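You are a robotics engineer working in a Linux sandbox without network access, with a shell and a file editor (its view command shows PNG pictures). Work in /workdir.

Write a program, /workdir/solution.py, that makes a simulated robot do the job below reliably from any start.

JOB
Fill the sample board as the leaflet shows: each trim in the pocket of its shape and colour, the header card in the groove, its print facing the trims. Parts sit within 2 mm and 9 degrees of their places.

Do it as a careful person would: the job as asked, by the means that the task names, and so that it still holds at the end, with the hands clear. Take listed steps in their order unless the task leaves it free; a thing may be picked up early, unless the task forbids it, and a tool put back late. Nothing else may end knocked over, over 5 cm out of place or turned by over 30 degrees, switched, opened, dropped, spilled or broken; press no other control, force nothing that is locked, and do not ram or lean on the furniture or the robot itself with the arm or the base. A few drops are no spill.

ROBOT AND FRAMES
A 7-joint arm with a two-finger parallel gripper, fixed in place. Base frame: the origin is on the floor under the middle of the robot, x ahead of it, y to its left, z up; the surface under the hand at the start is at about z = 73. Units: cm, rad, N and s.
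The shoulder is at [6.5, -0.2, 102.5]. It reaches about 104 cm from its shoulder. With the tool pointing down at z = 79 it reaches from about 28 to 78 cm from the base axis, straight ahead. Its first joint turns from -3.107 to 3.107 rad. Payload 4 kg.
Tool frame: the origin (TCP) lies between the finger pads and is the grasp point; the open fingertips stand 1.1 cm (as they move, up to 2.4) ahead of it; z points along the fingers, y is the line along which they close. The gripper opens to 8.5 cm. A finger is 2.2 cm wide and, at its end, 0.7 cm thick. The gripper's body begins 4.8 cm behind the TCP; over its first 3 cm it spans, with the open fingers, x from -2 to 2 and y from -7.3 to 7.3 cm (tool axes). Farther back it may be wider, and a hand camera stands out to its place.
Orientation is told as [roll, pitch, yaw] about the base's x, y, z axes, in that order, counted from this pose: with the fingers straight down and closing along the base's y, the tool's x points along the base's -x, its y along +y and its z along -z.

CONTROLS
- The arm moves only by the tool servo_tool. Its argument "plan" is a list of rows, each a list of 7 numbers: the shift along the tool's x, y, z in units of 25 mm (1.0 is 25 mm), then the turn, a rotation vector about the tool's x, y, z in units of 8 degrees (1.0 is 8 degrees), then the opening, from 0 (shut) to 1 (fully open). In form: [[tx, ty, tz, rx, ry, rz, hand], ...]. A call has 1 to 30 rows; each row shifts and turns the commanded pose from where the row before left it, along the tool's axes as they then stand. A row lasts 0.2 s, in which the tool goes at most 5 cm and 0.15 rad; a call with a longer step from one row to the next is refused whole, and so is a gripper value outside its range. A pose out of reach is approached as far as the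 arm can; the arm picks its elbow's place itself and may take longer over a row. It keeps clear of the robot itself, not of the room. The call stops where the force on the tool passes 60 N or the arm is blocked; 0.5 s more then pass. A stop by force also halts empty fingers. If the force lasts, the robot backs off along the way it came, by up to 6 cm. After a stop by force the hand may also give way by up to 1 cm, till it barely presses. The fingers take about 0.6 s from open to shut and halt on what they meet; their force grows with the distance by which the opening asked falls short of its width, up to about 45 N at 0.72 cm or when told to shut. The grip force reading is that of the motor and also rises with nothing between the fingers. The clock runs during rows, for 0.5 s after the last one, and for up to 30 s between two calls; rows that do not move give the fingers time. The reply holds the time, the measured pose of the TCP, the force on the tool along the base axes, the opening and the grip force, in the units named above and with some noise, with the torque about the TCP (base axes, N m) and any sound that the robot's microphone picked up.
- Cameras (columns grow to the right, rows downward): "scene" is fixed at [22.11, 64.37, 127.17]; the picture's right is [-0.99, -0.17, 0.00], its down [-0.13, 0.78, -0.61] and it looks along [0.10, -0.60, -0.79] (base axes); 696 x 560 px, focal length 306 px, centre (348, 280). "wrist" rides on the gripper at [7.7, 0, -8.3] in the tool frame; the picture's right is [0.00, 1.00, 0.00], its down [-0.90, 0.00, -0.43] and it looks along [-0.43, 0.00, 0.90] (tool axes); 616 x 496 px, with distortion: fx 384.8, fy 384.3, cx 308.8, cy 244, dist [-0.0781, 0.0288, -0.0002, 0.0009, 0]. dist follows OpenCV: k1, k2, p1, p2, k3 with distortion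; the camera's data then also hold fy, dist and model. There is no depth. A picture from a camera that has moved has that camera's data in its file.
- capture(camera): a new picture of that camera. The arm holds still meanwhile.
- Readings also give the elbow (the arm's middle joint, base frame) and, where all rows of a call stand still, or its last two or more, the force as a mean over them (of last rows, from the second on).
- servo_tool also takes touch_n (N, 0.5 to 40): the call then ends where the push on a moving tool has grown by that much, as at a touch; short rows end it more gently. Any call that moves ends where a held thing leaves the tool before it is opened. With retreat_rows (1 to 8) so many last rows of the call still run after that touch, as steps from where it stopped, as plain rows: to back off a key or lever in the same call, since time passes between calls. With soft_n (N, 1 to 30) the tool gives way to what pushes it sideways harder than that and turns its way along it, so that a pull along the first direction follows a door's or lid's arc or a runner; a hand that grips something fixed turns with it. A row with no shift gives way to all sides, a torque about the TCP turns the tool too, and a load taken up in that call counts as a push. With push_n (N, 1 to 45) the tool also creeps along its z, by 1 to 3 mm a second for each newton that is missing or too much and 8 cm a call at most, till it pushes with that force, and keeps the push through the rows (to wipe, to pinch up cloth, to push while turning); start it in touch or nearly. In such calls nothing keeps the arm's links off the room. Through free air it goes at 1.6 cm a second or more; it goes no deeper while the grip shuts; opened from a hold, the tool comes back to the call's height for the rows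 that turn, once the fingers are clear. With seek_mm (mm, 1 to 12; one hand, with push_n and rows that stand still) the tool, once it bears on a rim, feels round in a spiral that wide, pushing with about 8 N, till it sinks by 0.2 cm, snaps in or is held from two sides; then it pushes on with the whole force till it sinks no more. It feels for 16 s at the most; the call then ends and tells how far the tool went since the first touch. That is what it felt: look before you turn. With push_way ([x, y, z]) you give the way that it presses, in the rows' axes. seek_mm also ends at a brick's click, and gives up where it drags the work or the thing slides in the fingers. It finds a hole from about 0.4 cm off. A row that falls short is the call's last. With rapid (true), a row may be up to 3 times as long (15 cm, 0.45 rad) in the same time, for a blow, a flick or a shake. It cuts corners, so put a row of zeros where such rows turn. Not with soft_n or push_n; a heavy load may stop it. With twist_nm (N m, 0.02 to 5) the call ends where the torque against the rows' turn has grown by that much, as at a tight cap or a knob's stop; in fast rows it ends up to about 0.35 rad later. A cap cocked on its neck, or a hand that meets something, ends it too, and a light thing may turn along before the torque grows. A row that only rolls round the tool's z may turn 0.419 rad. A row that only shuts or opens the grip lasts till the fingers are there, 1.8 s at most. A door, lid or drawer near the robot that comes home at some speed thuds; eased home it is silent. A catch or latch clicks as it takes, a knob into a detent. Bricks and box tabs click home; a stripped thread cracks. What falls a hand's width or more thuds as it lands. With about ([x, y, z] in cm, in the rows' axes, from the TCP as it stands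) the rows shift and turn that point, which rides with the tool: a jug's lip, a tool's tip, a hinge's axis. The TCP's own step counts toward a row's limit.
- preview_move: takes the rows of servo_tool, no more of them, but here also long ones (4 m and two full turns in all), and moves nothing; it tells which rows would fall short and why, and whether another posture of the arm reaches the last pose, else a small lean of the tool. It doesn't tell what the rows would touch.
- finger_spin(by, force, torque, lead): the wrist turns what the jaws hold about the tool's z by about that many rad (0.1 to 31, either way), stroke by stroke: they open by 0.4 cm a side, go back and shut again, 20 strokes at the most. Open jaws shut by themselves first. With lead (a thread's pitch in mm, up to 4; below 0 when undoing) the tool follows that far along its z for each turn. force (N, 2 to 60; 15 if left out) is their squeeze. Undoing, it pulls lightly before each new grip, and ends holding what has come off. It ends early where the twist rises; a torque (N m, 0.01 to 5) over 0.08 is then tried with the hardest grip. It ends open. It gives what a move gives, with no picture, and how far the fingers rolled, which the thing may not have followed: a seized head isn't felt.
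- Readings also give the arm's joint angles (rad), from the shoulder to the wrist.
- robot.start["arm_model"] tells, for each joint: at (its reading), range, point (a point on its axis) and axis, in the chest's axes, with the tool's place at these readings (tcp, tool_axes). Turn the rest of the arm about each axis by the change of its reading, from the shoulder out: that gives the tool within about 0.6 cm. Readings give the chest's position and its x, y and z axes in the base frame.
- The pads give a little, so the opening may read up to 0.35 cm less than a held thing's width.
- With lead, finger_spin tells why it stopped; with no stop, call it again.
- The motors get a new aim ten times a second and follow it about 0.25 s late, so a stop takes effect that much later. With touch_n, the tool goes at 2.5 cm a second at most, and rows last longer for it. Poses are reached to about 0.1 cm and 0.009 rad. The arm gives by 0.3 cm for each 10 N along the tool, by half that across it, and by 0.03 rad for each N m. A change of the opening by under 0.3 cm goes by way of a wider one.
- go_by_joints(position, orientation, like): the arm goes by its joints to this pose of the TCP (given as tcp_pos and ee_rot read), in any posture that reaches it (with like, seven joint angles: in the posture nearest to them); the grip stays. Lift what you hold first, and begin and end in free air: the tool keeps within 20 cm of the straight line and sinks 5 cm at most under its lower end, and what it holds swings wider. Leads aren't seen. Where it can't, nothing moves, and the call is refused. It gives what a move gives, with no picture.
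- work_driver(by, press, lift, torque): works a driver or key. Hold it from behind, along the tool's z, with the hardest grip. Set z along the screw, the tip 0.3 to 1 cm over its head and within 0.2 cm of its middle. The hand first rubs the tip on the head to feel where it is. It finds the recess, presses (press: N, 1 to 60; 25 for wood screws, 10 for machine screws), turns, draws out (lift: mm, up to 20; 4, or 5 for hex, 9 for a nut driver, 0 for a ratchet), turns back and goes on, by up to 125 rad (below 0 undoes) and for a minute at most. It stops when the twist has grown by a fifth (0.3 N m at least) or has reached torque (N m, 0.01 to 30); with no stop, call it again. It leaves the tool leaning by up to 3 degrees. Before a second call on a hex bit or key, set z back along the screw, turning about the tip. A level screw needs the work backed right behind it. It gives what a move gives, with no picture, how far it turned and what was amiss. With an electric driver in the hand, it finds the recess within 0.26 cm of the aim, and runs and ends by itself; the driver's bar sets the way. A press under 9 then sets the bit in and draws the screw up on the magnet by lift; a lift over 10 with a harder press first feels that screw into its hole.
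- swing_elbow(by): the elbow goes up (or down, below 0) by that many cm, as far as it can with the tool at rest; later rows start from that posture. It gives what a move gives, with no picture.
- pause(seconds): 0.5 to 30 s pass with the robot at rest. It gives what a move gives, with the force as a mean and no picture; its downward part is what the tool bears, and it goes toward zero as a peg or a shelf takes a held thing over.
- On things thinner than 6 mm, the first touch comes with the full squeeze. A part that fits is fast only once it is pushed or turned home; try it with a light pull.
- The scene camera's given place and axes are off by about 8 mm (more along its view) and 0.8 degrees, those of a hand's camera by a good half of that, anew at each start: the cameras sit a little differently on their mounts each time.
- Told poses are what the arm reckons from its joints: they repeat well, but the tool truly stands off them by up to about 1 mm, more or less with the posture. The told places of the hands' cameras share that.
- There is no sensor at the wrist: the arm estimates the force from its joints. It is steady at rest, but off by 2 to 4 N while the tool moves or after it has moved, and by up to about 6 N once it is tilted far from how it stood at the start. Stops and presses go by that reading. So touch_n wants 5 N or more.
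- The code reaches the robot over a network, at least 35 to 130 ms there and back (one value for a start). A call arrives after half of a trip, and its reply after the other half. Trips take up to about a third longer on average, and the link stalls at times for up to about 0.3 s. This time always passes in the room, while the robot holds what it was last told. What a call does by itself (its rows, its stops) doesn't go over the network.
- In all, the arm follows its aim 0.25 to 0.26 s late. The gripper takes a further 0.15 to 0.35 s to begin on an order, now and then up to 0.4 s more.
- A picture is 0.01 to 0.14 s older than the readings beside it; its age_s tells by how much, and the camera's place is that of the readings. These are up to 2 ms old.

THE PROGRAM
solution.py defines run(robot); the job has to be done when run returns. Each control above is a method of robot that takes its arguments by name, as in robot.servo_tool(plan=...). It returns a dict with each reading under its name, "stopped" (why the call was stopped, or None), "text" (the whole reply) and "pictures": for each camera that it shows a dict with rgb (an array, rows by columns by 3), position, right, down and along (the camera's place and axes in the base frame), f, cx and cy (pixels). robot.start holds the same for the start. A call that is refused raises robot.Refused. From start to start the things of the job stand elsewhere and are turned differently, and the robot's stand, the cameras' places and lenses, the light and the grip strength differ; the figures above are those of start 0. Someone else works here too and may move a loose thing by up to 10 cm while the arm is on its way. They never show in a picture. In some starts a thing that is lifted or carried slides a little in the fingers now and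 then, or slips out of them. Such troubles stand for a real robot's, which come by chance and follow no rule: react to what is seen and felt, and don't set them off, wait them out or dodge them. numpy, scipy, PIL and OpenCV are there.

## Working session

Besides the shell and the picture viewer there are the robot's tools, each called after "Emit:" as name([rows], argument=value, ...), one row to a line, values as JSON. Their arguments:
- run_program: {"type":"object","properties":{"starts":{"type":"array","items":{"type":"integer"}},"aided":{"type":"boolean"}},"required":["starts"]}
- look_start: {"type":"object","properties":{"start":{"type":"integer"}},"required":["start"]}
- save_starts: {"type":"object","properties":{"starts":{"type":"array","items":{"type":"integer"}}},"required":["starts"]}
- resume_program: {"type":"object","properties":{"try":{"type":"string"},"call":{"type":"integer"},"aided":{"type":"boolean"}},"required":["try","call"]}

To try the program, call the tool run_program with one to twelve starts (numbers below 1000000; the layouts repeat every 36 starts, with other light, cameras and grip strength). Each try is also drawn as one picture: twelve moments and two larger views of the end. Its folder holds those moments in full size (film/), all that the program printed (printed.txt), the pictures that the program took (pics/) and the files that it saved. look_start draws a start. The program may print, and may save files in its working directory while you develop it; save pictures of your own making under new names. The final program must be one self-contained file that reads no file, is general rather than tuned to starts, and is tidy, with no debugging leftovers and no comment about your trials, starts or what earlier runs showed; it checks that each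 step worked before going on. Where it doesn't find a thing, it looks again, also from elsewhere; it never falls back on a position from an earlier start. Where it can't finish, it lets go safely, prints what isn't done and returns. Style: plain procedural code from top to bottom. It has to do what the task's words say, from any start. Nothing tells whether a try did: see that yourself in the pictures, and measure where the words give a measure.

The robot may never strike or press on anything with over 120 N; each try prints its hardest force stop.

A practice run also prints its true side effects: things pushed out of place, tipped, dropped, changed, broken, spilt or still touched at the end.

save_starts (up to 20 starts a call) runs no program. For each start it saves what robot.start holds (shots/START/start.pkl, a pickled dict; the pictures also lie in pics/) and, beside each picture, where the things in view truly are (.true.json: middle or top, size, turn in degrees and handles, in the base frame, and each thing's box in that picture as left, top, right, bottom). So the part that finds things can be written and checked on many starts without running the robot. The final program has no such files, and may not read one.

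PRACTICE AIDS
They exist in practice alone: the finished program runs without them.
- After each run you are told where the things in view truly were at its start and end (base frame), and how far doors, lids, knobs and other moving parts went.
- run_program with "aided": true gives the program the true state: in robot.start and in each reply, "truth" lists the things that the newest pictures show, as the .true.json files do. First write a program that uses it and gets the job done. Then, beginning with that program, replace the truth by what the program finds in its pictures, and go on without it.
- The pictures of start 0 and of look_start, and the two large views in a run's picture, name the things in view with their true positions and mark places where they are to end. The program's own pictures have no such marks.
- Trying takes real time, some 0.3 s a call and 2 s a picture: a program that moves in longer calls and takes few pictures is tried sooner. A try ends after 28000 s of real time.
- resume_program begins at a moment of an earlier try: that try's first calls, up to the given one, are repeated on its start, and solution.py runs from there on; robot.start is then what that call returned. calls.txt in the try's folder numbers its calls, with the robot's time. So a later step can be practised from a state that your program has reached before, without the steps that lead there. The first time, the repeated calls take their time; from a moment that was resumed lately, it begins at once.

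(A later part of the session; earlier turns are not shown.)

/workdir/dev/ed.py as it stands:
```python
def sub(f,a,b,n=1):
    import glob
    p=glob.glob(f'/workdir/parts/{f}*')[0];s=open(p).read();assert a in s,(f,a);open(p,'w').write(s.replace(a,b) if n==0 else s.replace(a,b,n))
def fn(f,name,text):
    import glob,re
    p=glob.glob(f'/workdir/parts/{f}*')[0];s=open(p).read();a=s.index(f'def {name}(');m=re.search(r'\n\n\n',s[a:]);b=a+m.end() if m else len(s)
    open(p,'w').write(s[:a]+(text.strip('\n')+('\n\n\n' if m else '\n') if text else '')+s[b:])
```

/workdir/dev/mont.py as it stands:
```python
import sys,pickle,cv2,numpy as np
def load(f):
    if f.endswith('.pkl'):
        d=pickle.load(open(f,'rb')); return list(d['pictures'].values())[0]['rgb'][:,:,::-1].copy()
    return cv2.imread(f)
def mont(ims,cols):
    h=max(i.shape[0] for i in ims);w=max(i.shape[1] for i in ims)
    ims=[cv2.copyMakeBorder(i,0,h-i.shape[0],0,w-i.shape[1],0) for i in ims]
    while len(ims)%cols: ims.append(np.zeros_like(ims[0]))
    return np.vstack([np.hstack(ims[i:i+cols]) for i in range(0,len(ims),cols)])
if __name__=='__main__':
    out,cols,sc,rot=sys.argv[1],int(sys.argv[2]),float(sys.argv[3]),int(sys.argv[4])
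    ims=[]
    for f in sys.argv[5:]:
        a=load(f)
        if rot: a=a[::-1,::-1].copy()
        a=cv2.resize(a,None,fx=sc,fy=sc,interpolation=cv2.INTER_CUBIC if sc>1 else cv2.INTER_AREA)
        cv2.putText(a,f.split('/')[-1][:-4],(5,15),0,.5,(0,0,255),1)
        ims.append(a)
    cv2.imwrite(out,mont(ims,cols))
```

```bash
cd /workdir && ls && wc -l parts/*.py dev/tail.py dev/ed.py dev/ld.py && cat parts/00_head.py parts/10_camera.py
```

```text
dev
parts
pics
runs
shots
solution.py
start0
v
  103 parts/00_head.py
   93 parts/10_camera.py
  142 parts/20_board.py
  167 parts/30_trims.py
  151 parts/40_room.py
  135 parts/50_arm.py
  243 parts/60_plan.py
  101 parts/70_survey.py
  259 parts/80_act.py
   38 parts/90_run.py
   42 dev/tail.py
    7 dev/ed.py
   26 dev/ld.py
 1507 total
"""Fill the sample board in the leaflet's order: drum locks, twin locks, bell ends, buckles, card.

Lengths are in cm and angles in rad. A pose is a 4 x 4 matrix. The board's frame lies in the
middle of its face, x along the rows and y toward the groove. A part's frame lies in the middle
of its foot, z toward its top.
"""
from functools import lru_cache
from itertools import product
from types import SimpleNamespace

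import cv2
import numpy as np
from scipy.optimize import least_squares, linear_sum_assignment
from scipy.spatial.transform import Rotation

DEG = np.pi / 180
UP = np.array([0.0, 0.0, 1.0])
COMPASS = np.array([[np.cos(a), np.sin(a)] for a in np.arange(24) * np.pi / 12])

# The robot.
TOOL_DOWN = np.diag([-1.0, 1.0, -1.0])
CAMERA_MOUNT = np.array([[0, -0.90269, -0.43029, 7.7], [1, 0, 0, 0],
                         [0, -0.43029, 0.90269, -8.3], [0, 0, 0, 1]])
FULL_OPENING = 8.53
ROUGH_TABLE_Z = 73.0

# The board: each kind's row, and the length and width of its pockets.
COLOURS = ("red", "yellow", "green", "blue")
KINDS = ("drum lock", "twin lock", "bell end", "buckle")
ROUND = ("drum lock", "bell end")
COLUMN_X = (-8.1, -2.7, 2.7, 8.1)
POCKETS = {"drum lock": (5.0, 1.9, 1.9), "twin lock": (1.5, 2.7, 1.4),
           "bell end": (-2.0, 1.6, 1.6), "buckle": (-6.0, 4.5, 2.8)}
STRIPE = (-8.4, 4.0, 0.8)
FACE = (-0.9, 22.4, 16.4)
FACE_HEIGHT = 1.8
POCKET_DEPTH = 0.4
GROOVE_Y = 8.4
GROOVE_DEPTH = 1.0
TRAY_FLOOR = 0.4
HOLDER_FLOOR = 0.8

# The parts.
SIZES = {"drum lock": (1.8, 1.8, 2.8), "twin lock": (2.6, 1.3, 2.6), "bell end": (1.5, 1.5, 2.0),
         "buckle": (4.4, 2.7, 1.2), "card": (14.0, 0.3, 5.5)}


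# ---------------------------------------------------------------- geometry

def turn(vector):
    return cv2.Rodrigues(np.asarray(vector, float))[0]


def turn_vector(rotation):
    return Rotation.from_matrix(rotation).as_rotvec()


def pose_of(position=(0, 0, 0), rotation=np.eye(3)):
    pose = np.eye(4)
    pose[:3, :3] = rotation
    pose[:3, 3] = position
    return pose


def level_pose(position, yaw):
    return pose_of(position, turn(UP * yaw))


def inverse(pose):
    return pose_of(-pose[:3, :3].T @ pose[:3, 3], pose[:3, :3].T)


def shifted(pose, by):
    return pose_of(pose[:3, 3] + by, pose[:3, :3])


def carry(pose, points):
    return np.asarray(points, float) @ pose[:3, :3].T + pose[:3, 3]


def heading(vector):
    return np.arctan2(vector[1], vector[0])


def wrap(angle, period=2 * np.pi):
    return (angle + period / 2) % period - period / 2


def unit(vectors):
    return vectors / np.maximum(np.linalg.norm(vectors, axis=-1, keepdims=True), 1e-9)


def apart(a, b):
    """Distance and angle between two poses."""
    return (np.linalg.norm(a[:3, 3] - b[:3, 3]),
            np.linalg.norm(turn_vector(a[:3, :3].T @ b[:3, :3])))


def grid(xs, ys, z=0.0):
    x, y = np.meshgrid(xs, ys)
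    return np.stack([x, y, np.full(x.shape, float(z))], -1)


# ---------------------------------------------------------------- cameras

def told_pose(picture):
    axes = np.array([picture["right"], picture["down"], picture["along"]], float).T
    return pose_of(picture["position"], Rotation.from_matrix(axes).as_matrix())


def make_view(picture, pose):
    """A picture with its camera's lens and pose, and a mask for what is hidden in it."""
    rgb = np.asarray(picture["rgb"]).astype(np.float32)
    return SimpleNamespace(
        rgb=balanced(rgb), pose=pose, hidden=np.zeros(rgb.shape[:2], np.uint8),
        focal=np.array([picture["f"], picture.get("fy", picture["f"])], float),
        centre=np.array([picture["cx"], picture["cy"]], float) - 0.5,
        dist=np.array(picture.get("dist", np.zeros(5)), float))


def balanced(rgb):
    """The picture without its colour cast, judged from its pale parts."""
    pixels = rgb[::4, ::4].reshape(-1, 3)
    high, low = pixels.max(1), pixels.min(1)
    pale = pixels[(high > 50) & (high < 250) & (low > 0.62 * high)]
    if len(pale) < 200:
        return rgb
    return rgb / np.median(pale / pale.mean(1, keepdims=True), axis=0)


def project(view, points):
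    local = (points - view.pose[:3, 3]) @ view.pose[:3, :3]
    depth = np.maximum(local[..., 2], 0.1)
    x, y = local[..., 0] / depth, local[..., 1] / depth
    k1, k2, p1, p2, k3 = view.dist
    r2 = np.minimum(x * x + y * y, 2.0)
    gain = 1 + r2 * (k1 + r2 * (k2 + r2 * k3)) + 2 * np.clip(p1 * y + p2 * x, -0.1, 0.1)
    return np.stack([x * gain + p2 * r2, y * gain + p1 * r2], -1) * view.focal + view.centre


def rays(view, pixels):
    flat = ((np.asarray(pixels, float) - view.centre) / view.focal).reshape(-1, 1, 2)
    flat = cv2.undistortPoints(flat, np.eye(3), view.dist).reshape(-1, 2)
    return np.c_[flat, np.ones(len(flat))] @ view.pose[:3, :3].T


def at_height(view, pixels, z):
    ways = rays(view, pixels)
    lengths = (z - view.pose[2, 3]) / np.minimum(ways[:, 2], -1e-3)
    return view.pose[:3, 3] + ways * lengths[:, None]


def in_sight(view, pixels, border=3):
    rows, columns = view.hidden.shape
    u, v = pixels[..., 0], pixels[..., 1]
    inside = (u >= border) & (u < columns - 1 - border) & (v >= border) & (v < rows - 1 - border)
    u, v = np.where(inside, u + 0.5, 0).astype(int), np.where(inside, v + 0.5, 0).astype(int)
    return inside & (view.hidden[v, u] == 0)


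def sample(image, pixels):
    pixels = np.clip(pixels, -10, 4000).astype(np.float32)
    return cv2.remap(image, pixels[..., 0], pixels[..., 1], cv2.INTER_LINEAR,
                     borderMode=cv2.BORDER_REPLICATE)


def profiles(view, pixels, normals, reach):
    """Colours along each normal, every half pixel."""
    steps = np.arange(-reach - 2.5, reach + 2.6, 0.5)
    return steps, sample(view.rgb, pixels[:, None] + steps[None, :, None] * normals[:, None])


def steepest_rise(steps, values, allowed=True):
    """Where each profile rises most, to a fraction of a pixel, and the index of that place."""
    slope = np.zeros_like(values)
    slope[:, 1:-1] = values[:, 2:] - values[:, :-2]
    peak = 5 + (slope * allowed)[:, 5:-5].argmax(1)
    near = peak[:, None] + np.arange(-3, 4)
    weights = np.take_along_axis(slope, near, 1)
    weights = np.maximum(weights - 0.3 * weights[:, 3:4], 1e-6)
    return (steps[near] * weights).sum(1) / weights.sum(1), peak


def mask_of(view, shapes):
    """The pixels that convex shapes cover, with a small border."""
    mask = np.zeros_like(view.hidden)
    for corners in shapes:
        outline = cv2.convexHull(np.clip(project(view, corners), -3000, 3000).astype(np.float32))
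        cv2.fillConvexPoly(mask, np.round(outline * 16).astype(np.int32), 1, shift=4)
    return cv2.dilate(mask, np.ones((5, 5)))


def hiding(view, shapes):
    return SimpleNamespace(**{**vars(view), "hidden": view.hidden | mask_of(view, shapes)})
```

```bash
cd /workdir && cat parts/20_board.py parts/30_trims.py
```

```text
# ---------------------------------------------------------------- seeing the board

def board_pattern(points):
    """1 where the board's face is white and 0 in its pockets and stripes and round it."""
    x, y = points[..., 0], points[..., 1]
    white = (abs(x) < FACE[1] / 2) & (abs(y - FACE[0]) < FACE[2] / 2)
    off = abs(abs(abs(x) - 5.4) - 2.7)
    for kind, (row, length, width) in [*POCKETS.items(), ("stripe", STRIPE)]:
        if kind in ROUND:
            white &= np.hypot(off, y - row) > length / 2
        else:
            white &= (off > length / 2) | (abs(y - row) > width / 2)
    return white.astype(np.float32)


def detail(image):
    return cv2.GaussianBlur(image, (0, 0), 0.9) - cv2.GaussianBlur(image, (0, 0), 3.0)


def spot_board(view, face_z, middle=(50.0, 0.0), span=(45.0, 75.0), yaws=range(0, 360, 4)):
    """The best match of the board's pattern in a view: its score and the rough pose."""
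    cell = 0.4
    ground = grid(np.arange(-span[0], span[0], cell) + middle[0],
                  np.arange(-span[1], span[1], cell) + middle[1], face_z)
    pixels = project(view, ground)
    seen = cv2.erode(in_sight(view, pixels).astype(np.uint8), np.ones((5, 5)))
    flat = detail(np.log(sample(view.rgb.min(2), pixels) + 15)) * seen
    flat += 0.03 * (np.indices(flat.shape).sum(0) % 2).astype(np.float32)
    half = 36
    patch = grid(np.arange(-half, half + 1) * cell, np.arange(-half, half + 1) * cell)

    def match(yaw):
        local = patch @ turn(UP * yaw)
        inner = (abs(local[..., 0]) < 11) & (abs(local[..., 1]) < 9)
        scores = cv2.matchTemplate(flat, detail(board_pattern(local)) * inner, cv2.TM_CCORR_NORMED)
        _, score, _, (column, row) = cv2.minMaxLoc(scores)
        return score, yaw, row + half, column + half

    best = max(match(yaw * DEG) for yaw in yaws)
    score, yaw, row, column = max(match(best[1] + step * DEG) for step in range(-2, 3))
    return score, level_pose(ground[row, column], yaw)


def rectangle_rim(x, y, length, width, spacing, outward=1):
    """Rows of a point on a rectangle's rim and the way from there to the white side."""
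    rows = []
    for way, depth, side in (((1, 0, 0), length, width), ((0, 1, 0), width, length)):
        for way in (np.array(way), -np.array(way)):
            reach = side / 2 - min(0.25, side / 4)
            for along in np.linspace(-reach, reach, max(int(side / spacing), 4)):
                point = [x, y, 0] + way * depth / 2 + np.cross(UP, way) * along
                rows.append(np.r_[point, way * outward])
    return np.array(rows)


def board_rims():
    """The rims of the pockets, the stripes and the white face itself."""
    rims = [rectangle_rim(0, *FACE, 0.6, outward=-1)]
    for x in COLUMN_X:
        for kind, (y, length, width) in [*POCKETS.items(), ("stripe", STRIPE)]:
            if kind in ROUND:
                ways = np.c_[COMPASS, np.zeros(len(COMPASS))]
                rims.append(np.c_[[x, y, 0] + ways * length / 2, ways])
            else:
                rims.append(rectangle_rim(x, y, length, width, 0.4))
    return np.vstack(rims)


BOARD_RIMS = board_rims()


def white_edges(view, pose, rims, reach):
    """The rim points that show in a view: the points, their pixels and the edge normals."""
    points, ways = rims[:, :3], rims[:, 3:]
    pixels = project(view, carry(pose, points))
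    along = project(view, carry(pose, points + 0.01 * np.cross(UP, ways))) - pixels
    normals = unit(along[:, ::-1] * [-1, 1])
    steps, colours = profiles(view, pixels, normals, reach)
    paleness = colours.min(2)
    offsets, peak = steepest_rise(steps, paleness)
    pixels = pixels + normals * offsets[:, None]
    index = np.arange(len(points))
    dark, light = paleness[index, peak - 4], paleness[index, peak + 4]
    good = (dark < 0.7 * light) & (light > 0.75 * colours[index, peak + 5].max(1)) & (light > 50)
    good &= in_sight(view, pixels) & in_sight(view, pixels + normals * 3)
    return points[good], pixels[good], normals[good]


def edge_misses(view, pose, edges):
    points, pixels, normals = edges
    return ((project(view, carry(pose, points)) - pixels) * normals).sum(1)


def fit_rims(view, pose, rims=BOARD_RIMS, reaches=(8, 4, 2)):
    """A level thing's pose refined on its white rims, or None if they don't agree with it."""
    start, change = pose, np.zeros(5)

    def moved(x):
        return start @ level_pose(x[:3], x[3] / 10)

    for reach in reaches:
        edges = white_edges(view, pose, rims, reach)
        if len(edges[0]) < 40:
            return None
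        change = least_squares(
            lambda x: np.r_[edge_misses(view, moved(x), edges) + x[4], x * [1, 1, 3, 1, 2]],
            change, loss="cauchy", f_scale=reach / 5).x
        pose = moved(change)
    agree = abs(edge_misses(view, pose, edges) + change[4]) < 0.7
    spread = np.linalg.eigvalsh(edges[2][agree].T @ edges[2][agree])[0]
    expected = in_sight(view, project(view, carry(pose, rims[:, :3]))).sum()
    return pose if agree.sum() > 0.6 * expected and spread > 2.5 else None


def calibrate(views, guesses, board):
    """The camera's pose on the hand and the board's pose at its given height, and the misfit."""
    fits = [(view, fit_rims(view, guess)) for view, guess in zip(views, guesses)]
    edges = [(view, white_edges(view, fit, BOARD_RIMS, 2)) for view, fit in fits if fit is not None]
    first = inverse(views[0].tool) @ views[0].pose

    def unpack(x):
        return first @ pose_of(x[:3], turn(x[3:6] / 20)), board @ level_pose([x[6], x[7], 0], x[8] / 10)

    def misses(x):
        mount, pose = unpack(x)
        for view in views:
            view.pose = view.tool @ mount
        return np.concatenate([edge_misses(view, pose, seen) + x[9] for view, seen in edges] + [x[:6]])

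    best = least_squares(misses, least_squares(misses, np.zeros(10)).x, loss="soft_l1").x
    return (*unpack(best), np.median(abs(misses(best))) if len(edges) > 2 else np.inf)


def column_colours(views, board):
    """The colour of each column, read from its stripe."""
    spots = carry(board, grid(COLUMN_X, [STRIPE[0]]))
    votes = sum(np.vstack([has_colour(sample(view.rgb, project(view, spots)), colour)
                           & in_sight(view, project(view, spots)) for colour in COLOURS])
                for view in views)
    return [COLOURS[index] for index in linear_sum_assignment(-votes.T)[1]]


# ---------------------------------------------------------------- seeing the trims

def lathe(*profile):
    angles = np.arange(28) * np.pi / 14
    return np.array([[r * np.cos(a), r * np.sin(a), z] for r, z in profile for a in angles])


def block(length, width, low, high, bevel=0.0):
    corners = [[sx * (length / 2 - cut[0]), sy * (width / 2 - cut[1]), z]
               for cut in (1 - np.eye(3)) * bevel for sx in (-1, 1) for sy in (-1, 1)
               for z in (low + cut[2], high - cut[2])]
    return np.unique(corners, axis=0)


# Each shape as convex pieces.
SHAPES = {
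    "drum lock": [lathe((0.84, 0), (0.9, 0.06), (0.9, 1.92), (0.82, 2.0)),
                  lathe((0.62, 1.9), (0.62, 2.72), (0.54, 2.8))],
    "twin lock": [block(2.6, 1.3, 0, 1.93, 0.15), block(1.96, 0.81, 1.7, 2.6, 0.1)],
    "bell end": [lathe((0.75, 0), (0.75, 1.0), (0.68, 1.5), (0.54, 1.8), (0.42, 2.0))],
    "buckle": [block(4.4, 2.7, 0, 1.2)],
    "card": [block(14.0, 0.3, 0, 5.5)]}
CARD_PRINT = block(14.0, 0.0, 1.0, 5.5) - [0, 0.15, 0]

# Each colour's hue and its tolerance in degrees, and its least saturation.
HUES = {"red": (0, 12, 0.36), "yellow": (48, 11, 0.42), "green": (130, 25, 0.28),
        "blue": (228, 12, 0.36), "header": (215, 12, 0.3)}

# The ways a trim can rest: the turn from upright, and the yaw after which its outline repeats.
ROUND_RESTS = (((0, 0, 0), 1), ((90, 0, 0), 360), ((180, 0, 0), 1))
RESTS = {"drum lock": ROUND_RESTS, "bell end": ROUND_RESTS,
         "twin lock": (((0, 0, 0), 180), ((90, 0, 0), 360), ((0, 90, 0), 360), ((180, 0, 0), 180)),
         "buckle": (((0, 0, 0), 180), ((90, 0, 0), 180), ((0, 90, 0), 180))}
ATTITUDES = {kind: np.array([turn(UP * yaw * DEG) @ turn(np.array(tilt) * DEG)
                             for tilt, period in RESTS[kind] for yaw in range(0, period, 4)])
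             for kind in KINDS}


def sliding(kind, pose):
    """The slack for fitting a trim that keeps its height and tilt."""
    return 0.5, 0.5, 0, 0, 0, 0 if kind in ROUND and abs(pose[2, 2]) > 0.99 else 0.1


def middle_of(kind, pose):
    return carry(pose, UP * SIZES[kind][2] / 2)


def has_colour(rgb, colour):
    hsv = cv2.cvtColor(np.ascontiguousarray(rgb, np.float32), cv2.COLOR_RGB2HSV)
    hue, tolerance, saturation = HUES[colour]
    strong = hsv[..., 1] * hsv[..., 2] > np.maximum(saturation * np.minimum(hsv[..., 2], 125), 13)
    return strong & (abs(wrap(hsv[..., 0] - hue, 360)) < tolerance)


def colour_edges(view, pixels, normals, colour, reach):
    """Where a colour ends along each normal, and whether it clearly does."""
    steps, colours = profiles(view, pixels, normals, reach)
    own = has_colour(colours, colour)
    tint = cv2.cvtColor(np.float32([[[HUES[colour][0], 0.8, 1]]]), cv2.COLOR_HSV2RGB)[0]
    ground = unit((colours * (~own * (steps > -1))[..., None]).sum(1) + 10)
    contrast = tint - ground * (ground * tint).sum(1, keepdims=True)
    offsets, peak = steepest_rise(steps, -(colours * contrast[:, None]).sum(2),
                                  np.roll(own, 3, 1) & ~np.roll(own, -5, 1))
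    index = np.arange(len(pixels))
    return pixels + normals * offsets[:, None], own[index, peak - 3] & ~own[index, peak + 5]


def colour_patches(view, colour, ignored):
    """Outlines of the patches of a colour that are wholly in sight."""
    mask = has_colour(cv2.GaussianBlur(view.rgb, (0, 0), 0.7), colour) & (ignored == 0)
    mask = cv2.morphologyEx(mask.astype(np.uint8), cv2.MORPH_CLOSE, np.ones((3, 3)))
    mask = cv2.morphologyEx(mask, cv2.MORPH_OPEN, np.ones((3, 3)))
    patches = []
    for outline in cv2.findContours(mask, cv2.RETR_EXTERNAL, cv2.CHAIN_APPROX_NONE)[0]:
        pixels = outline[:, 0].astype(float)
        if cv2.contourArea(outline) > 60 and in_sight(view, pixels).all():
            normals = unit(np.roll(pixels, 3, 0) - np.roll(pixels, -3, 0))[:, ::-1] * [1, -1]
            pixels, good = colour_edges(view, pixels, normals, colour, 3)
            if good.mean() > 0.6:
                patches.append(pixels[good])
    return patches


def match_patch(view, outline, floor_z):
    """For each kind: how far each resting attitude's outline misses a patch, and where it lies."""
    extent = (outline @ COMPASS.T).max(0)
    spot = at_height(view, [COMPASS.T @ extent / 12], floor_z + 1.0)[0]
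    pixel = project(view, spot)
    slope = (project(view, spot + 0.1 * np.eye(3)[:2]) - pixel) * 10
    ray = spot - view.pose[:3, 3]
    matches = {}
    for kind in KINDS:
        corners = (np.vstack(SHAPES[kind]) - UP * SIZES[kind][2] / 2) @ ATTITUDES[kind].swapaxes(1, 2)
        middles = spot + np.outer(-corners[..., 2].min(1) - 1.0, ray / ray[2])
        misses = extent - (project(view, corners + middles[:, None]) @ COMPASS.T).max(1)
        shifts = misses @ COMPASS / 12
        misses -= shifts @ COMPASS.T
        misses -= np.clip(misses.mean(1, keepdims=True), -0.6, 0.6)
        middles[:, :2] += shifts @ np.linalg.inv(slope)
        scale = 0.35 + 0.02 * np.linalg.norm(slope, 2)
        matches[kind] = np.sqrt((misses ** 2).mean(1)) / scale, middles
    return matches


def silhouette(view, pose, pieces, spacing):
    """Points of a shape on its outline in a view, their pixels and the outward normals."""
    flats = [project(view, carry(pose, piece)).astype(np.float32) for piece in pieces]
    hulls = [cv2.convexHull(flat, returnPoints=False)[:, 0] for flat in flats]
    found = []
    for index, (piece, flat, hull) in enumerate(zip(pieces, flats, hulls)):
        sides = np.roll(flat[hull], -1, 0) - flat[hull]
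        ends = np.r_[0, np.cumsum(np.linalg.norm(sides, axis=1))]
        stations = np.arange(spacing / 2, ends[-1], spacing)
        side = np.searchsorted(ends, stations) - 1
        share = ((stations - ends[side]) / np.diff(ends)[side])[:, None]
        points = piece[hull[side]] * (1 - share) + piece[np.roll(hull, -1)[side]] * share
        rows = np.c_[points, project(view, carry(pose, points)), unit(sides[side, ::-1] * [1, -1])]
        for other in set(range(len(pieces))) - {index}:
            polygon = flats[other][hulls[other]]
            rows = rows[[cv2.pointPolygonTest(polygon, tuple(row[3:5]), True) < -1 for row in rows]]
        found.append(rows)
    return np.split(np.vstack(found), [3, 5], axis=1)


def trim_edges(view, pose, pieces, colour, reach):
    """A trim's outline as found in a view (shape points, pixels, normals), and how much is in sight."""
    points, pixels, normals = silhouette(view, pose, pieces, 2.0)
    shown = in_sight(view, pixels) & in_sight(view, pixels + 4 * normals)
    good = shown
    if shown.any():
        pixels, good = colour_edges(view, pixels, normals, colour, reach)
        good &= shown & in_sight(view, pixels)
    return (points[good], pixels[good], normals[good]), shown.sum()


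def fit_trim(views, pose, pieces, colour, slack, axes=np.eye(3), reaches=(6, 3, 2)):
    """A trim's pose refined on its outline, and the share of that outline that then agrees.

    slack tells how far it may be off: along the axes, then about them. Gloss washes the colour
    out toward the outline, so an edge may be found somewhat inside it.
    """
    start, change = pose, np.zeros(7)

    def moved(x):
        x = x[:6] * slack
        return pose_of(start[:3, 3] + axes @ x[:3], turn(axes @ x[3:]) @ start[:3, :3])

    def insets(x):
        return np.concatenate([edge_misses(view, moved(x), seen) for view, seen in zip(views, edges)])

    def misses(x):
        return insets(x) - 0.5 - np.tanh(0.3 * x[6])

    for reach in reaches:
        edges, shown = zip(*(trim_edges(view, pose, pieces, colour, reach + 0.5) for view in views))
        if sum(len(seen[0]) for seen in edges) < 8:
            return start, 0.0
        for spread in (reach, reach / 2, reach / 2.5):
            now = misses(change)
            slopes = np.array([misses(change + 0.01 * way) - now for way in np.eye(7)]) * 100
            weighted = slopes / (1 + (now / spread) ** 2)
            change = change - np.linalg.solve(weighted @ slopes.T + np.eye(7), weighted @ now + change)
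            change[6] = np.clip(change[6], -5, 5)
        pose = moved(change)
    return pose, (abs(insets(change) - 0.7) < 1.6).sum() / max(sum(shown), 16)
```

```bash
cd /workdir && cat parts/40_room.py parts/50_arm.py
```

```text
# ---------------------------------------------------------------- seeing what stands about

# Each thing's shape, the side of the board where it is looked for, and the mix of red, green
# and blue in which it stands out from the table.
LEAFLET_LEAN = turn([-30 * DEG, 0, 0])
FIXTURES = {
    "left tray": (block(12.6, 25.0, 0, 1.1, 0.3), (-21, 2), (-0.3, -0.3, -0.3)),
    "right tray": (block(12.6, 25.0, 0, 1.1, 0.3), (21, 2), (-0.3, -0.3, -0.3)),
    "label box": (block(12.4, 11.0, 0, 7.0, 0.5), (-38, 5), (-0.8, -0.3, 0.3)),
    "shirts": (block(19.0, 23.0, 0, 4.2, 1.0), (45, 2), (-0.8, 0.4, 0.4)),
    "leaflet": (block(42.0, 0.1, 0, 30.0) @ LEAFLET_LEAN.T, (0, 22), (0.5, 0.5, 0.5)),
    "holder": (block(15.2, 4.4, 0, 0.8), (0, 15), (1.0, 0.0, -1.0))}
PRINT_MIX = (-0.7, 0.0, 0.7)


def fit_fixture(views, pose, shape, mix):
    """The pose near a given one at which a shape's outline stands out most, and by how much."""
    shades = [cv2.GaussianBlur(np.log(view.rgb + 10) @ np.float32(mix), (0, 0), 1) for view in views]
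    for step, count in ((1.0, 7), (0.4, 3), (0.15, 3), (0.06, 2)):
        ticks = np.arange(-count, count + 1) * step
        trials = np.array([pose @ level_pose((x, y, 0), spin * 3 * DEG)
                           for x in ticks for y in ticks for spin in ticks])
        total, seen = np.zeros(len(trials)), 1
        for view, shade in zip(views, shades):
            points, pixels, normals = silhouette(view, pose, [shape], 20 * np.sqrt(step))
            shown = in_sight(view, pixels)
            if shown.sum() < 5:
                continue
            pixels = project(view, points[shown] @ trials[:, :3, :3].swapaxes(1, 2)
                             + trials[:, None, :3, 3])
            inner, outer = (pixels + side * normals[shown] * (1 + 9 * step) for side in (-1, 1))
            contrast = np.tanh((sample(shade, inner) - sample(shade, outer)) / 0.4)
            total += (contrast * in_sight(view, inner) * in_sight(view, outer)).sum(1)
            seen += shown.sum()
        pose = trials[total.argmax()]
    return pose, total.max() / seen


def floor_under(job, point):
    if (abs(carry(inverse(job.board), point)[:2]) < (11.5, 9.5)).all():
        return job.board[2, 3]
    on_tray = any((abs(carry(inverse(pose), point)[:2]) < (6.3, 12.5)).all()
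                  for name, pose in job.fixtures.items() if "tray" in name)
    return job.table_z + TRAY_FLOOR * on_tray


def corners_of(part):
    return carry(part.pose, np.vstack(SHAPES[part.kind]))


def known_shapes(job, colour, without=None):
    """What is known to show about that colour: its stripe, the trims and the card."""
    alike = [name for name in HUES if abs(HUES[name][0] - HUES[colour][0]) < 20]
    stripes = [carry(job.board, block(*STRIPE[1:], 0, 0) + (x, STRIPE[0], 0))
               for x, name in zip(COLUMN_X, job.columns) if name in alike]
    return stripes + [corners_of(part) for part in job.parts
                      if part.colour in alike and part.pose is not None and part is not without]


def fit_part(job, views, part, pose, slack, lowest=0.0, **options):
    """Fit a part above a level of its own, leaving out where it merges with things of its colour."""
    pieces = [CARD_PRINT] if part.kind == "card" else SHAPES[part.kind]
    views = [hiding(view, known_shapes(job, part.colour, without=part)) for view in views]
    return fit_trim(views, pose, [np.maximum(piece, (-np.inf, -np.inf, lowest)) for piece in pieces],
                    part.colour, slack, **options)


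def sightings(job, views, colour):
    """The unexplained patches of a colour, grouped by the spot where they lie."""
    groups = []
    for view in views:
        for outline in colour_patches(view, colour, mask_of(view, known_shapes(job, colour))):
            spot = at_height(view, [outline.mean(0)], job.table_z + 1.4)[0]
            floor_z = floor_under(job, spot)
            spot = at_height(view, [outline.mean(0)], floor_z + 1.0)[0]
            x, y, _ = carry(inverse(job.fixtures["leaflet"]), spot)
            if abs(x) < 21 and y > 0:
                continue
            group = next((group for group in groups if np.linalg.norm(group.spot - spot) < 1.3), None)
            if group is None:
                group = SimpleNamespace(spot=spot, views=[], matches=[])
                groups.append(group)
            group.views.append(view)
            group.matches.append(match_patch(view, outline, floor_z))
    return groups


def best_rest(group, kind):
    """How badly a kind of trim explains a group of patches, its pose, and the views that agree."""
    misses, middles = (np.array(column) for column in zip(*(match[kind] for match in group.matches)))
    costs = np.minimum(misses - 2.0, 0).sum(0) + 0.25 * (1 - ATTITUDES[kind][:, 2, 2])
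    best = costs.argmin()
    agree = misses[:, best] <= max(2.0, misses[:, best].min())
    rest = ATTITUDES[kind][best]
    pose = pose_of(middles[agree, best].mean(0) - rest[:, 2] * SIZES[kind][2] / 2, rest)
    return costs[best], pose, [view for view, good in zip(group.views, agree) if good]


def spot_trims(job, views):
    """Note where the views show trims that were missing or are no longer where they were."""
    for colour in COLOURS:
        parts = [part for part in job.parts if part.colour == colour]
        rests = [[best_rest(group, part.kind) for part in parts] for group in sightings(job, views, colour)]
        costs = np.array([[rest[0] for rest in row] for row in rests]).reshape(-1, len(parts))
        for row, column in zip(*linear_sum_assignment(costs)):
            part, (cost, pose, agreeing) = parts[column], rests[row][column]
            if cost >= 0:
                continue
            pose, share = fit_part(job, agreeing, part, pose, sliding(part.kind, pose))
            dbg("spot", colour, part.kind, len(agreeing), cost, share, pose[:3, 3], pose[2, 2], part.pose is None)  #DBG
            if share > 0.5 and (part.pose is None or share > 0.9 and cost < -1 and not part.seated):
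                part.pose, part.seated = pose, False


def place_of(job, part):
    if part.kind == "card":
        return job.board @ pose_of((0, GROOVE_Y, -POCKET_DEPTH))
    x = COLUMN_X[job.columns.index(part.colour)]
    return job.board @ pose_of((x, POCKETS[part.kind][0], -POCKET_DEPTH))


def check_seat(job, views, part):
    """Note and tell whether the views show a part in its place; on the rim it would seem shifted."""
    place = place_of(job, part)
    verdicts = []
    for view in views:
        pose, share = fit_part(job, [view], part, place, sliding(part.kind, place), lowest=POCKET_DEPTH - 0.07)
        distance, angle = apart(place, pose)
        dbg("seat?", part.colour, part.kind, share, (inverse(place) @ pose)[:2, 3], angle / DEG)  #DBG
        verdicts.append(share > 0.55 and distance < 0.17 and angle < 7 * DEG)
    part.seated = np.mean(verdicts) > 0.5
    if part.seated:
        part.pose = place
    return part.seated


def follow_board(job, view):
    """Bring the board's pose up to date from a view, leaving out what the parts hide."""
    view = hiding(view, [np.maximum(corners_of(part), (-np.inf, -np.inf, job.board[2, 3] + 0.2))
                         for part in job.parts if part.pose is not None])
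    board = fit_rims(view, job.board)
    if board is None:
        board = fit_rims(view, job.board, reaches=(25, 12, 6, 3, 2))
    dbg("board", None if board is None else (board[:3, 3] - job.board[:3, 3], wrap(heading(board[:, 0]) - heading(job.board[:, 0])) / DEG))  #DBG
    if board is not None:
        job.board = board
        for part in job.parts:
            if part.seated:
                part.pose = place_of(job, part)


# ---------------------------------------------------------------- the arm and the hand

def hand_pose(position, yaw, pitch=0.0):
    """Fingers down, turned by yaw; a pitch above 0 leans the hand away from its camera's side."""
    return pose_of(position, turn(UP * yaw) @ turn([0, pitch, 0]) @ TOOL_DOWN)


def tool_pose(reply):
    rotation = Rotation.from_euler("xyz", reply["ee_rot"]).as_matrix()
    return pose_of(reply["tcp_pos"], rotation @ TOOL_DOWN)


def tip_reach(opening):
    """How far the fingertips stand ahead of the TCP: they swing on links 5.75 cm long."""
    return np.sqrt(5.75 ** 2 - (opening / 2 - 0.57) ** 2) - 3.3


def measure_arm(start):
    model = start["arm_model"]
    points = np.array(model["point"] + [model["tcp"]], float) + start["chest position"]
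    lengths = np.linalg.norm(np.diff(points[[1, 3, 5, 7]], axis=0), axis=1)
    return SimpleNamespace(shoulder=np.r_[points[0, :2], points[1, 2]],
                           upper=lengths[0], fore=lengths[1], hand=lengths[2])


def wrist_of(arm, pose):
    return pose[:3, 3] - arm.hand * pose[:3, 2] - arm.shoulder


def last_joint(arm, pose):
    """The last joint's angle at a pose with the elbow up, or None where that is out of reach."""
    wrist = wrist_of(arm, pose)
    span = np.linalg.norm(wrist)
    if not 26.0 < span < arm.upper + arm.fore - 1.8:
        return None
    side = unit(np.array([-wrist[1], wrist[0], 0]))
    droop = np.arccos((span ** 2 + arm.fore ** 2 - arm.upper ** 2) / (2 * span * arm.fore))
    fore = turn(side * droop) @ wrist / span @ pose[:3, :3]
    hinge = unit(np.array([fore[1], -fore[0], 0]))
    angle = np.arctan2(hinge[0], -hinge[1])
    bend = np.arccos(np.clip(fore[2], -1, 1))
    if 12 * DEG < bend < 110 * DEG and pose[:3, :3] @ hinge @ side > 0.2 and abs(angle) < 167 * DEG:
        return angle
    return None


def lean_and_yaw(pose):
    axis = np.array([pose[1, 2], -pose[0, 2], 0])
    lean = unit(axis) * np.arctan2(np.linalg.norm(axis), -pose[2, 2])
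    return lean, heading((turn(-lean) @ pose[:3, :3] @ TOOL_DOWN)[:, 0])


def yaw_change(job, start, end):
    """The turn about the vertical between two poses that keeps the last joint in its range."""
    joint = last_joint(job.arm, end)
    change = lean_and_yaw(end)[1] - lean_and_yaw(start)[1]
    if joint is None:
        return wrap(change)
    expected = joint - job.reply["joint angles"][6] + wrap(
        heading(wrist_of(job.arm, end)) - heading(wrist_of(job.arm, start)))
    return expected + wrap(change - expected)


def line(start, end, step=4.5, spin=None):
    """Poses from start to end, one for each row; spin is the turn about the vertical."""
    (lean, yaw), (end_lean, end_yaw) = lean_and_yaw(start), lean_and_yaw(end)
    spin = wrap(end_yaw - yaw) if spin is None else spin
    shift = end[:3, 3] - start[:3, 3]
    angle = np.hypot(spin, np.linalg.norm(end_lean - lean))
    count = 1 + int(max(np.linalg.norm(shift) / step, angle / 0.12))
    return [pose_of(start[:3, 3] + shift * t,
                    turn(lean + (end_lean - lean) * t) @ turn(UP * (yaw + spin * t)) @ TOOL_DOWN)
            for t in np.arange(1, count + 1) / count]


def send(job, poses, pressing=False, **options):
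    """Move through the poses, one row each. True if nothing stopped the arm.

    Rows count from the commanded pose, which isn't told; job.aim follows it from the readings.
    """
    for first in range(0, len(poses), 30):
        rows = []
        for pose in poses[first:first + 30]:
            step = inverse(job.aim) @ pose
            rows.append(np.r_[step[:3, 3] / 2.5, turn_vector(step[:3, :3]) / (8 * DEG),
                              min(job.opening / FULL_OPENING, 1.0)].tolist())
            job.aim = pose
        job.reply = job.robot.servo_tool(plan=rows, **options)
        job.tool = tool_pose(job.reply)
        distance, angle = apart(job.aim, job.tool)
        if job.reply["stopped"] or distance > 1.5 or angle > 0.06:
            dbg("STOP", str(job.reply["stopped"])[:60], distance, angle, job.reply["contact_force"], job.reply["opening"], job.reply["joint angles"])  #DBG
            touched = "touch_n" in options and angle < 0.02
            job.aim = pose_of(job.tool[:3, 3], job.aim[:3, :3]) if touched else job.tool
            return False
    if not pressing:
        error = inverse(job.aim) @ job.tool
        job.aim = job.aim @ pose_of(error[:3, 3] * (0.4 if distance < 0.15 else 0.9),
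                                    turn(0.15 * turn_vector(error[:3, :3])))
    return True


def glide(job, pose, step=4.5):
    return send(job, line(job.aim, pose, step) + [pose])


def set_opening(job, opening):
    job.opening = opening
    send(job, [job.aim] * 3)


def feel_down(job, depth, step=0.1, force=5):
    """Lower the tool until it touches something. True if it did."""
    return not send(job, line(job.aim, shifted(job.aim, -depth * UP), step), touch_n=force)


def finger_sections(opening):
    """A finger with its links, from the tip back, as rows of z, half x, inner y and outer y."""
    tip, half = tip_reach(opening), opening / 2
    return np.array([(tip, 1.1, half, half + 0.7), (tip - 1.2, 1.1, half, half + 1.3),
                     (tip - 3.7, 1.1, half, half + 1.5), (tip - 4.7, 1.5, half + 0.1, half + 3.2),
                     (-4.8, 2.0, 0.4 * half + 0.4, 5.3 + 0.45 * half),
                     (-7.8, 2.0, 0.5, 6.3 + 0.25 * half)])


def look(job):
    """A picture from the hand's camera, with the tool's pose and the fingers masked."""
    view = make_view(job.robot.capture(camera="wrist")["pictures"]["wrist"], job.tool @ job.mount)
    view.tool = job.tool
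    sections = finger_sections(job.reply["opening"])
    return hiding(view, [
        carry(job.tool, [(sign * x, side * y, z) for z, x, *ys in pair for y in ys for sign in (-1, 1)])
        for side in (-1, 1) for pair in zip(sections, sections[1:])])
```

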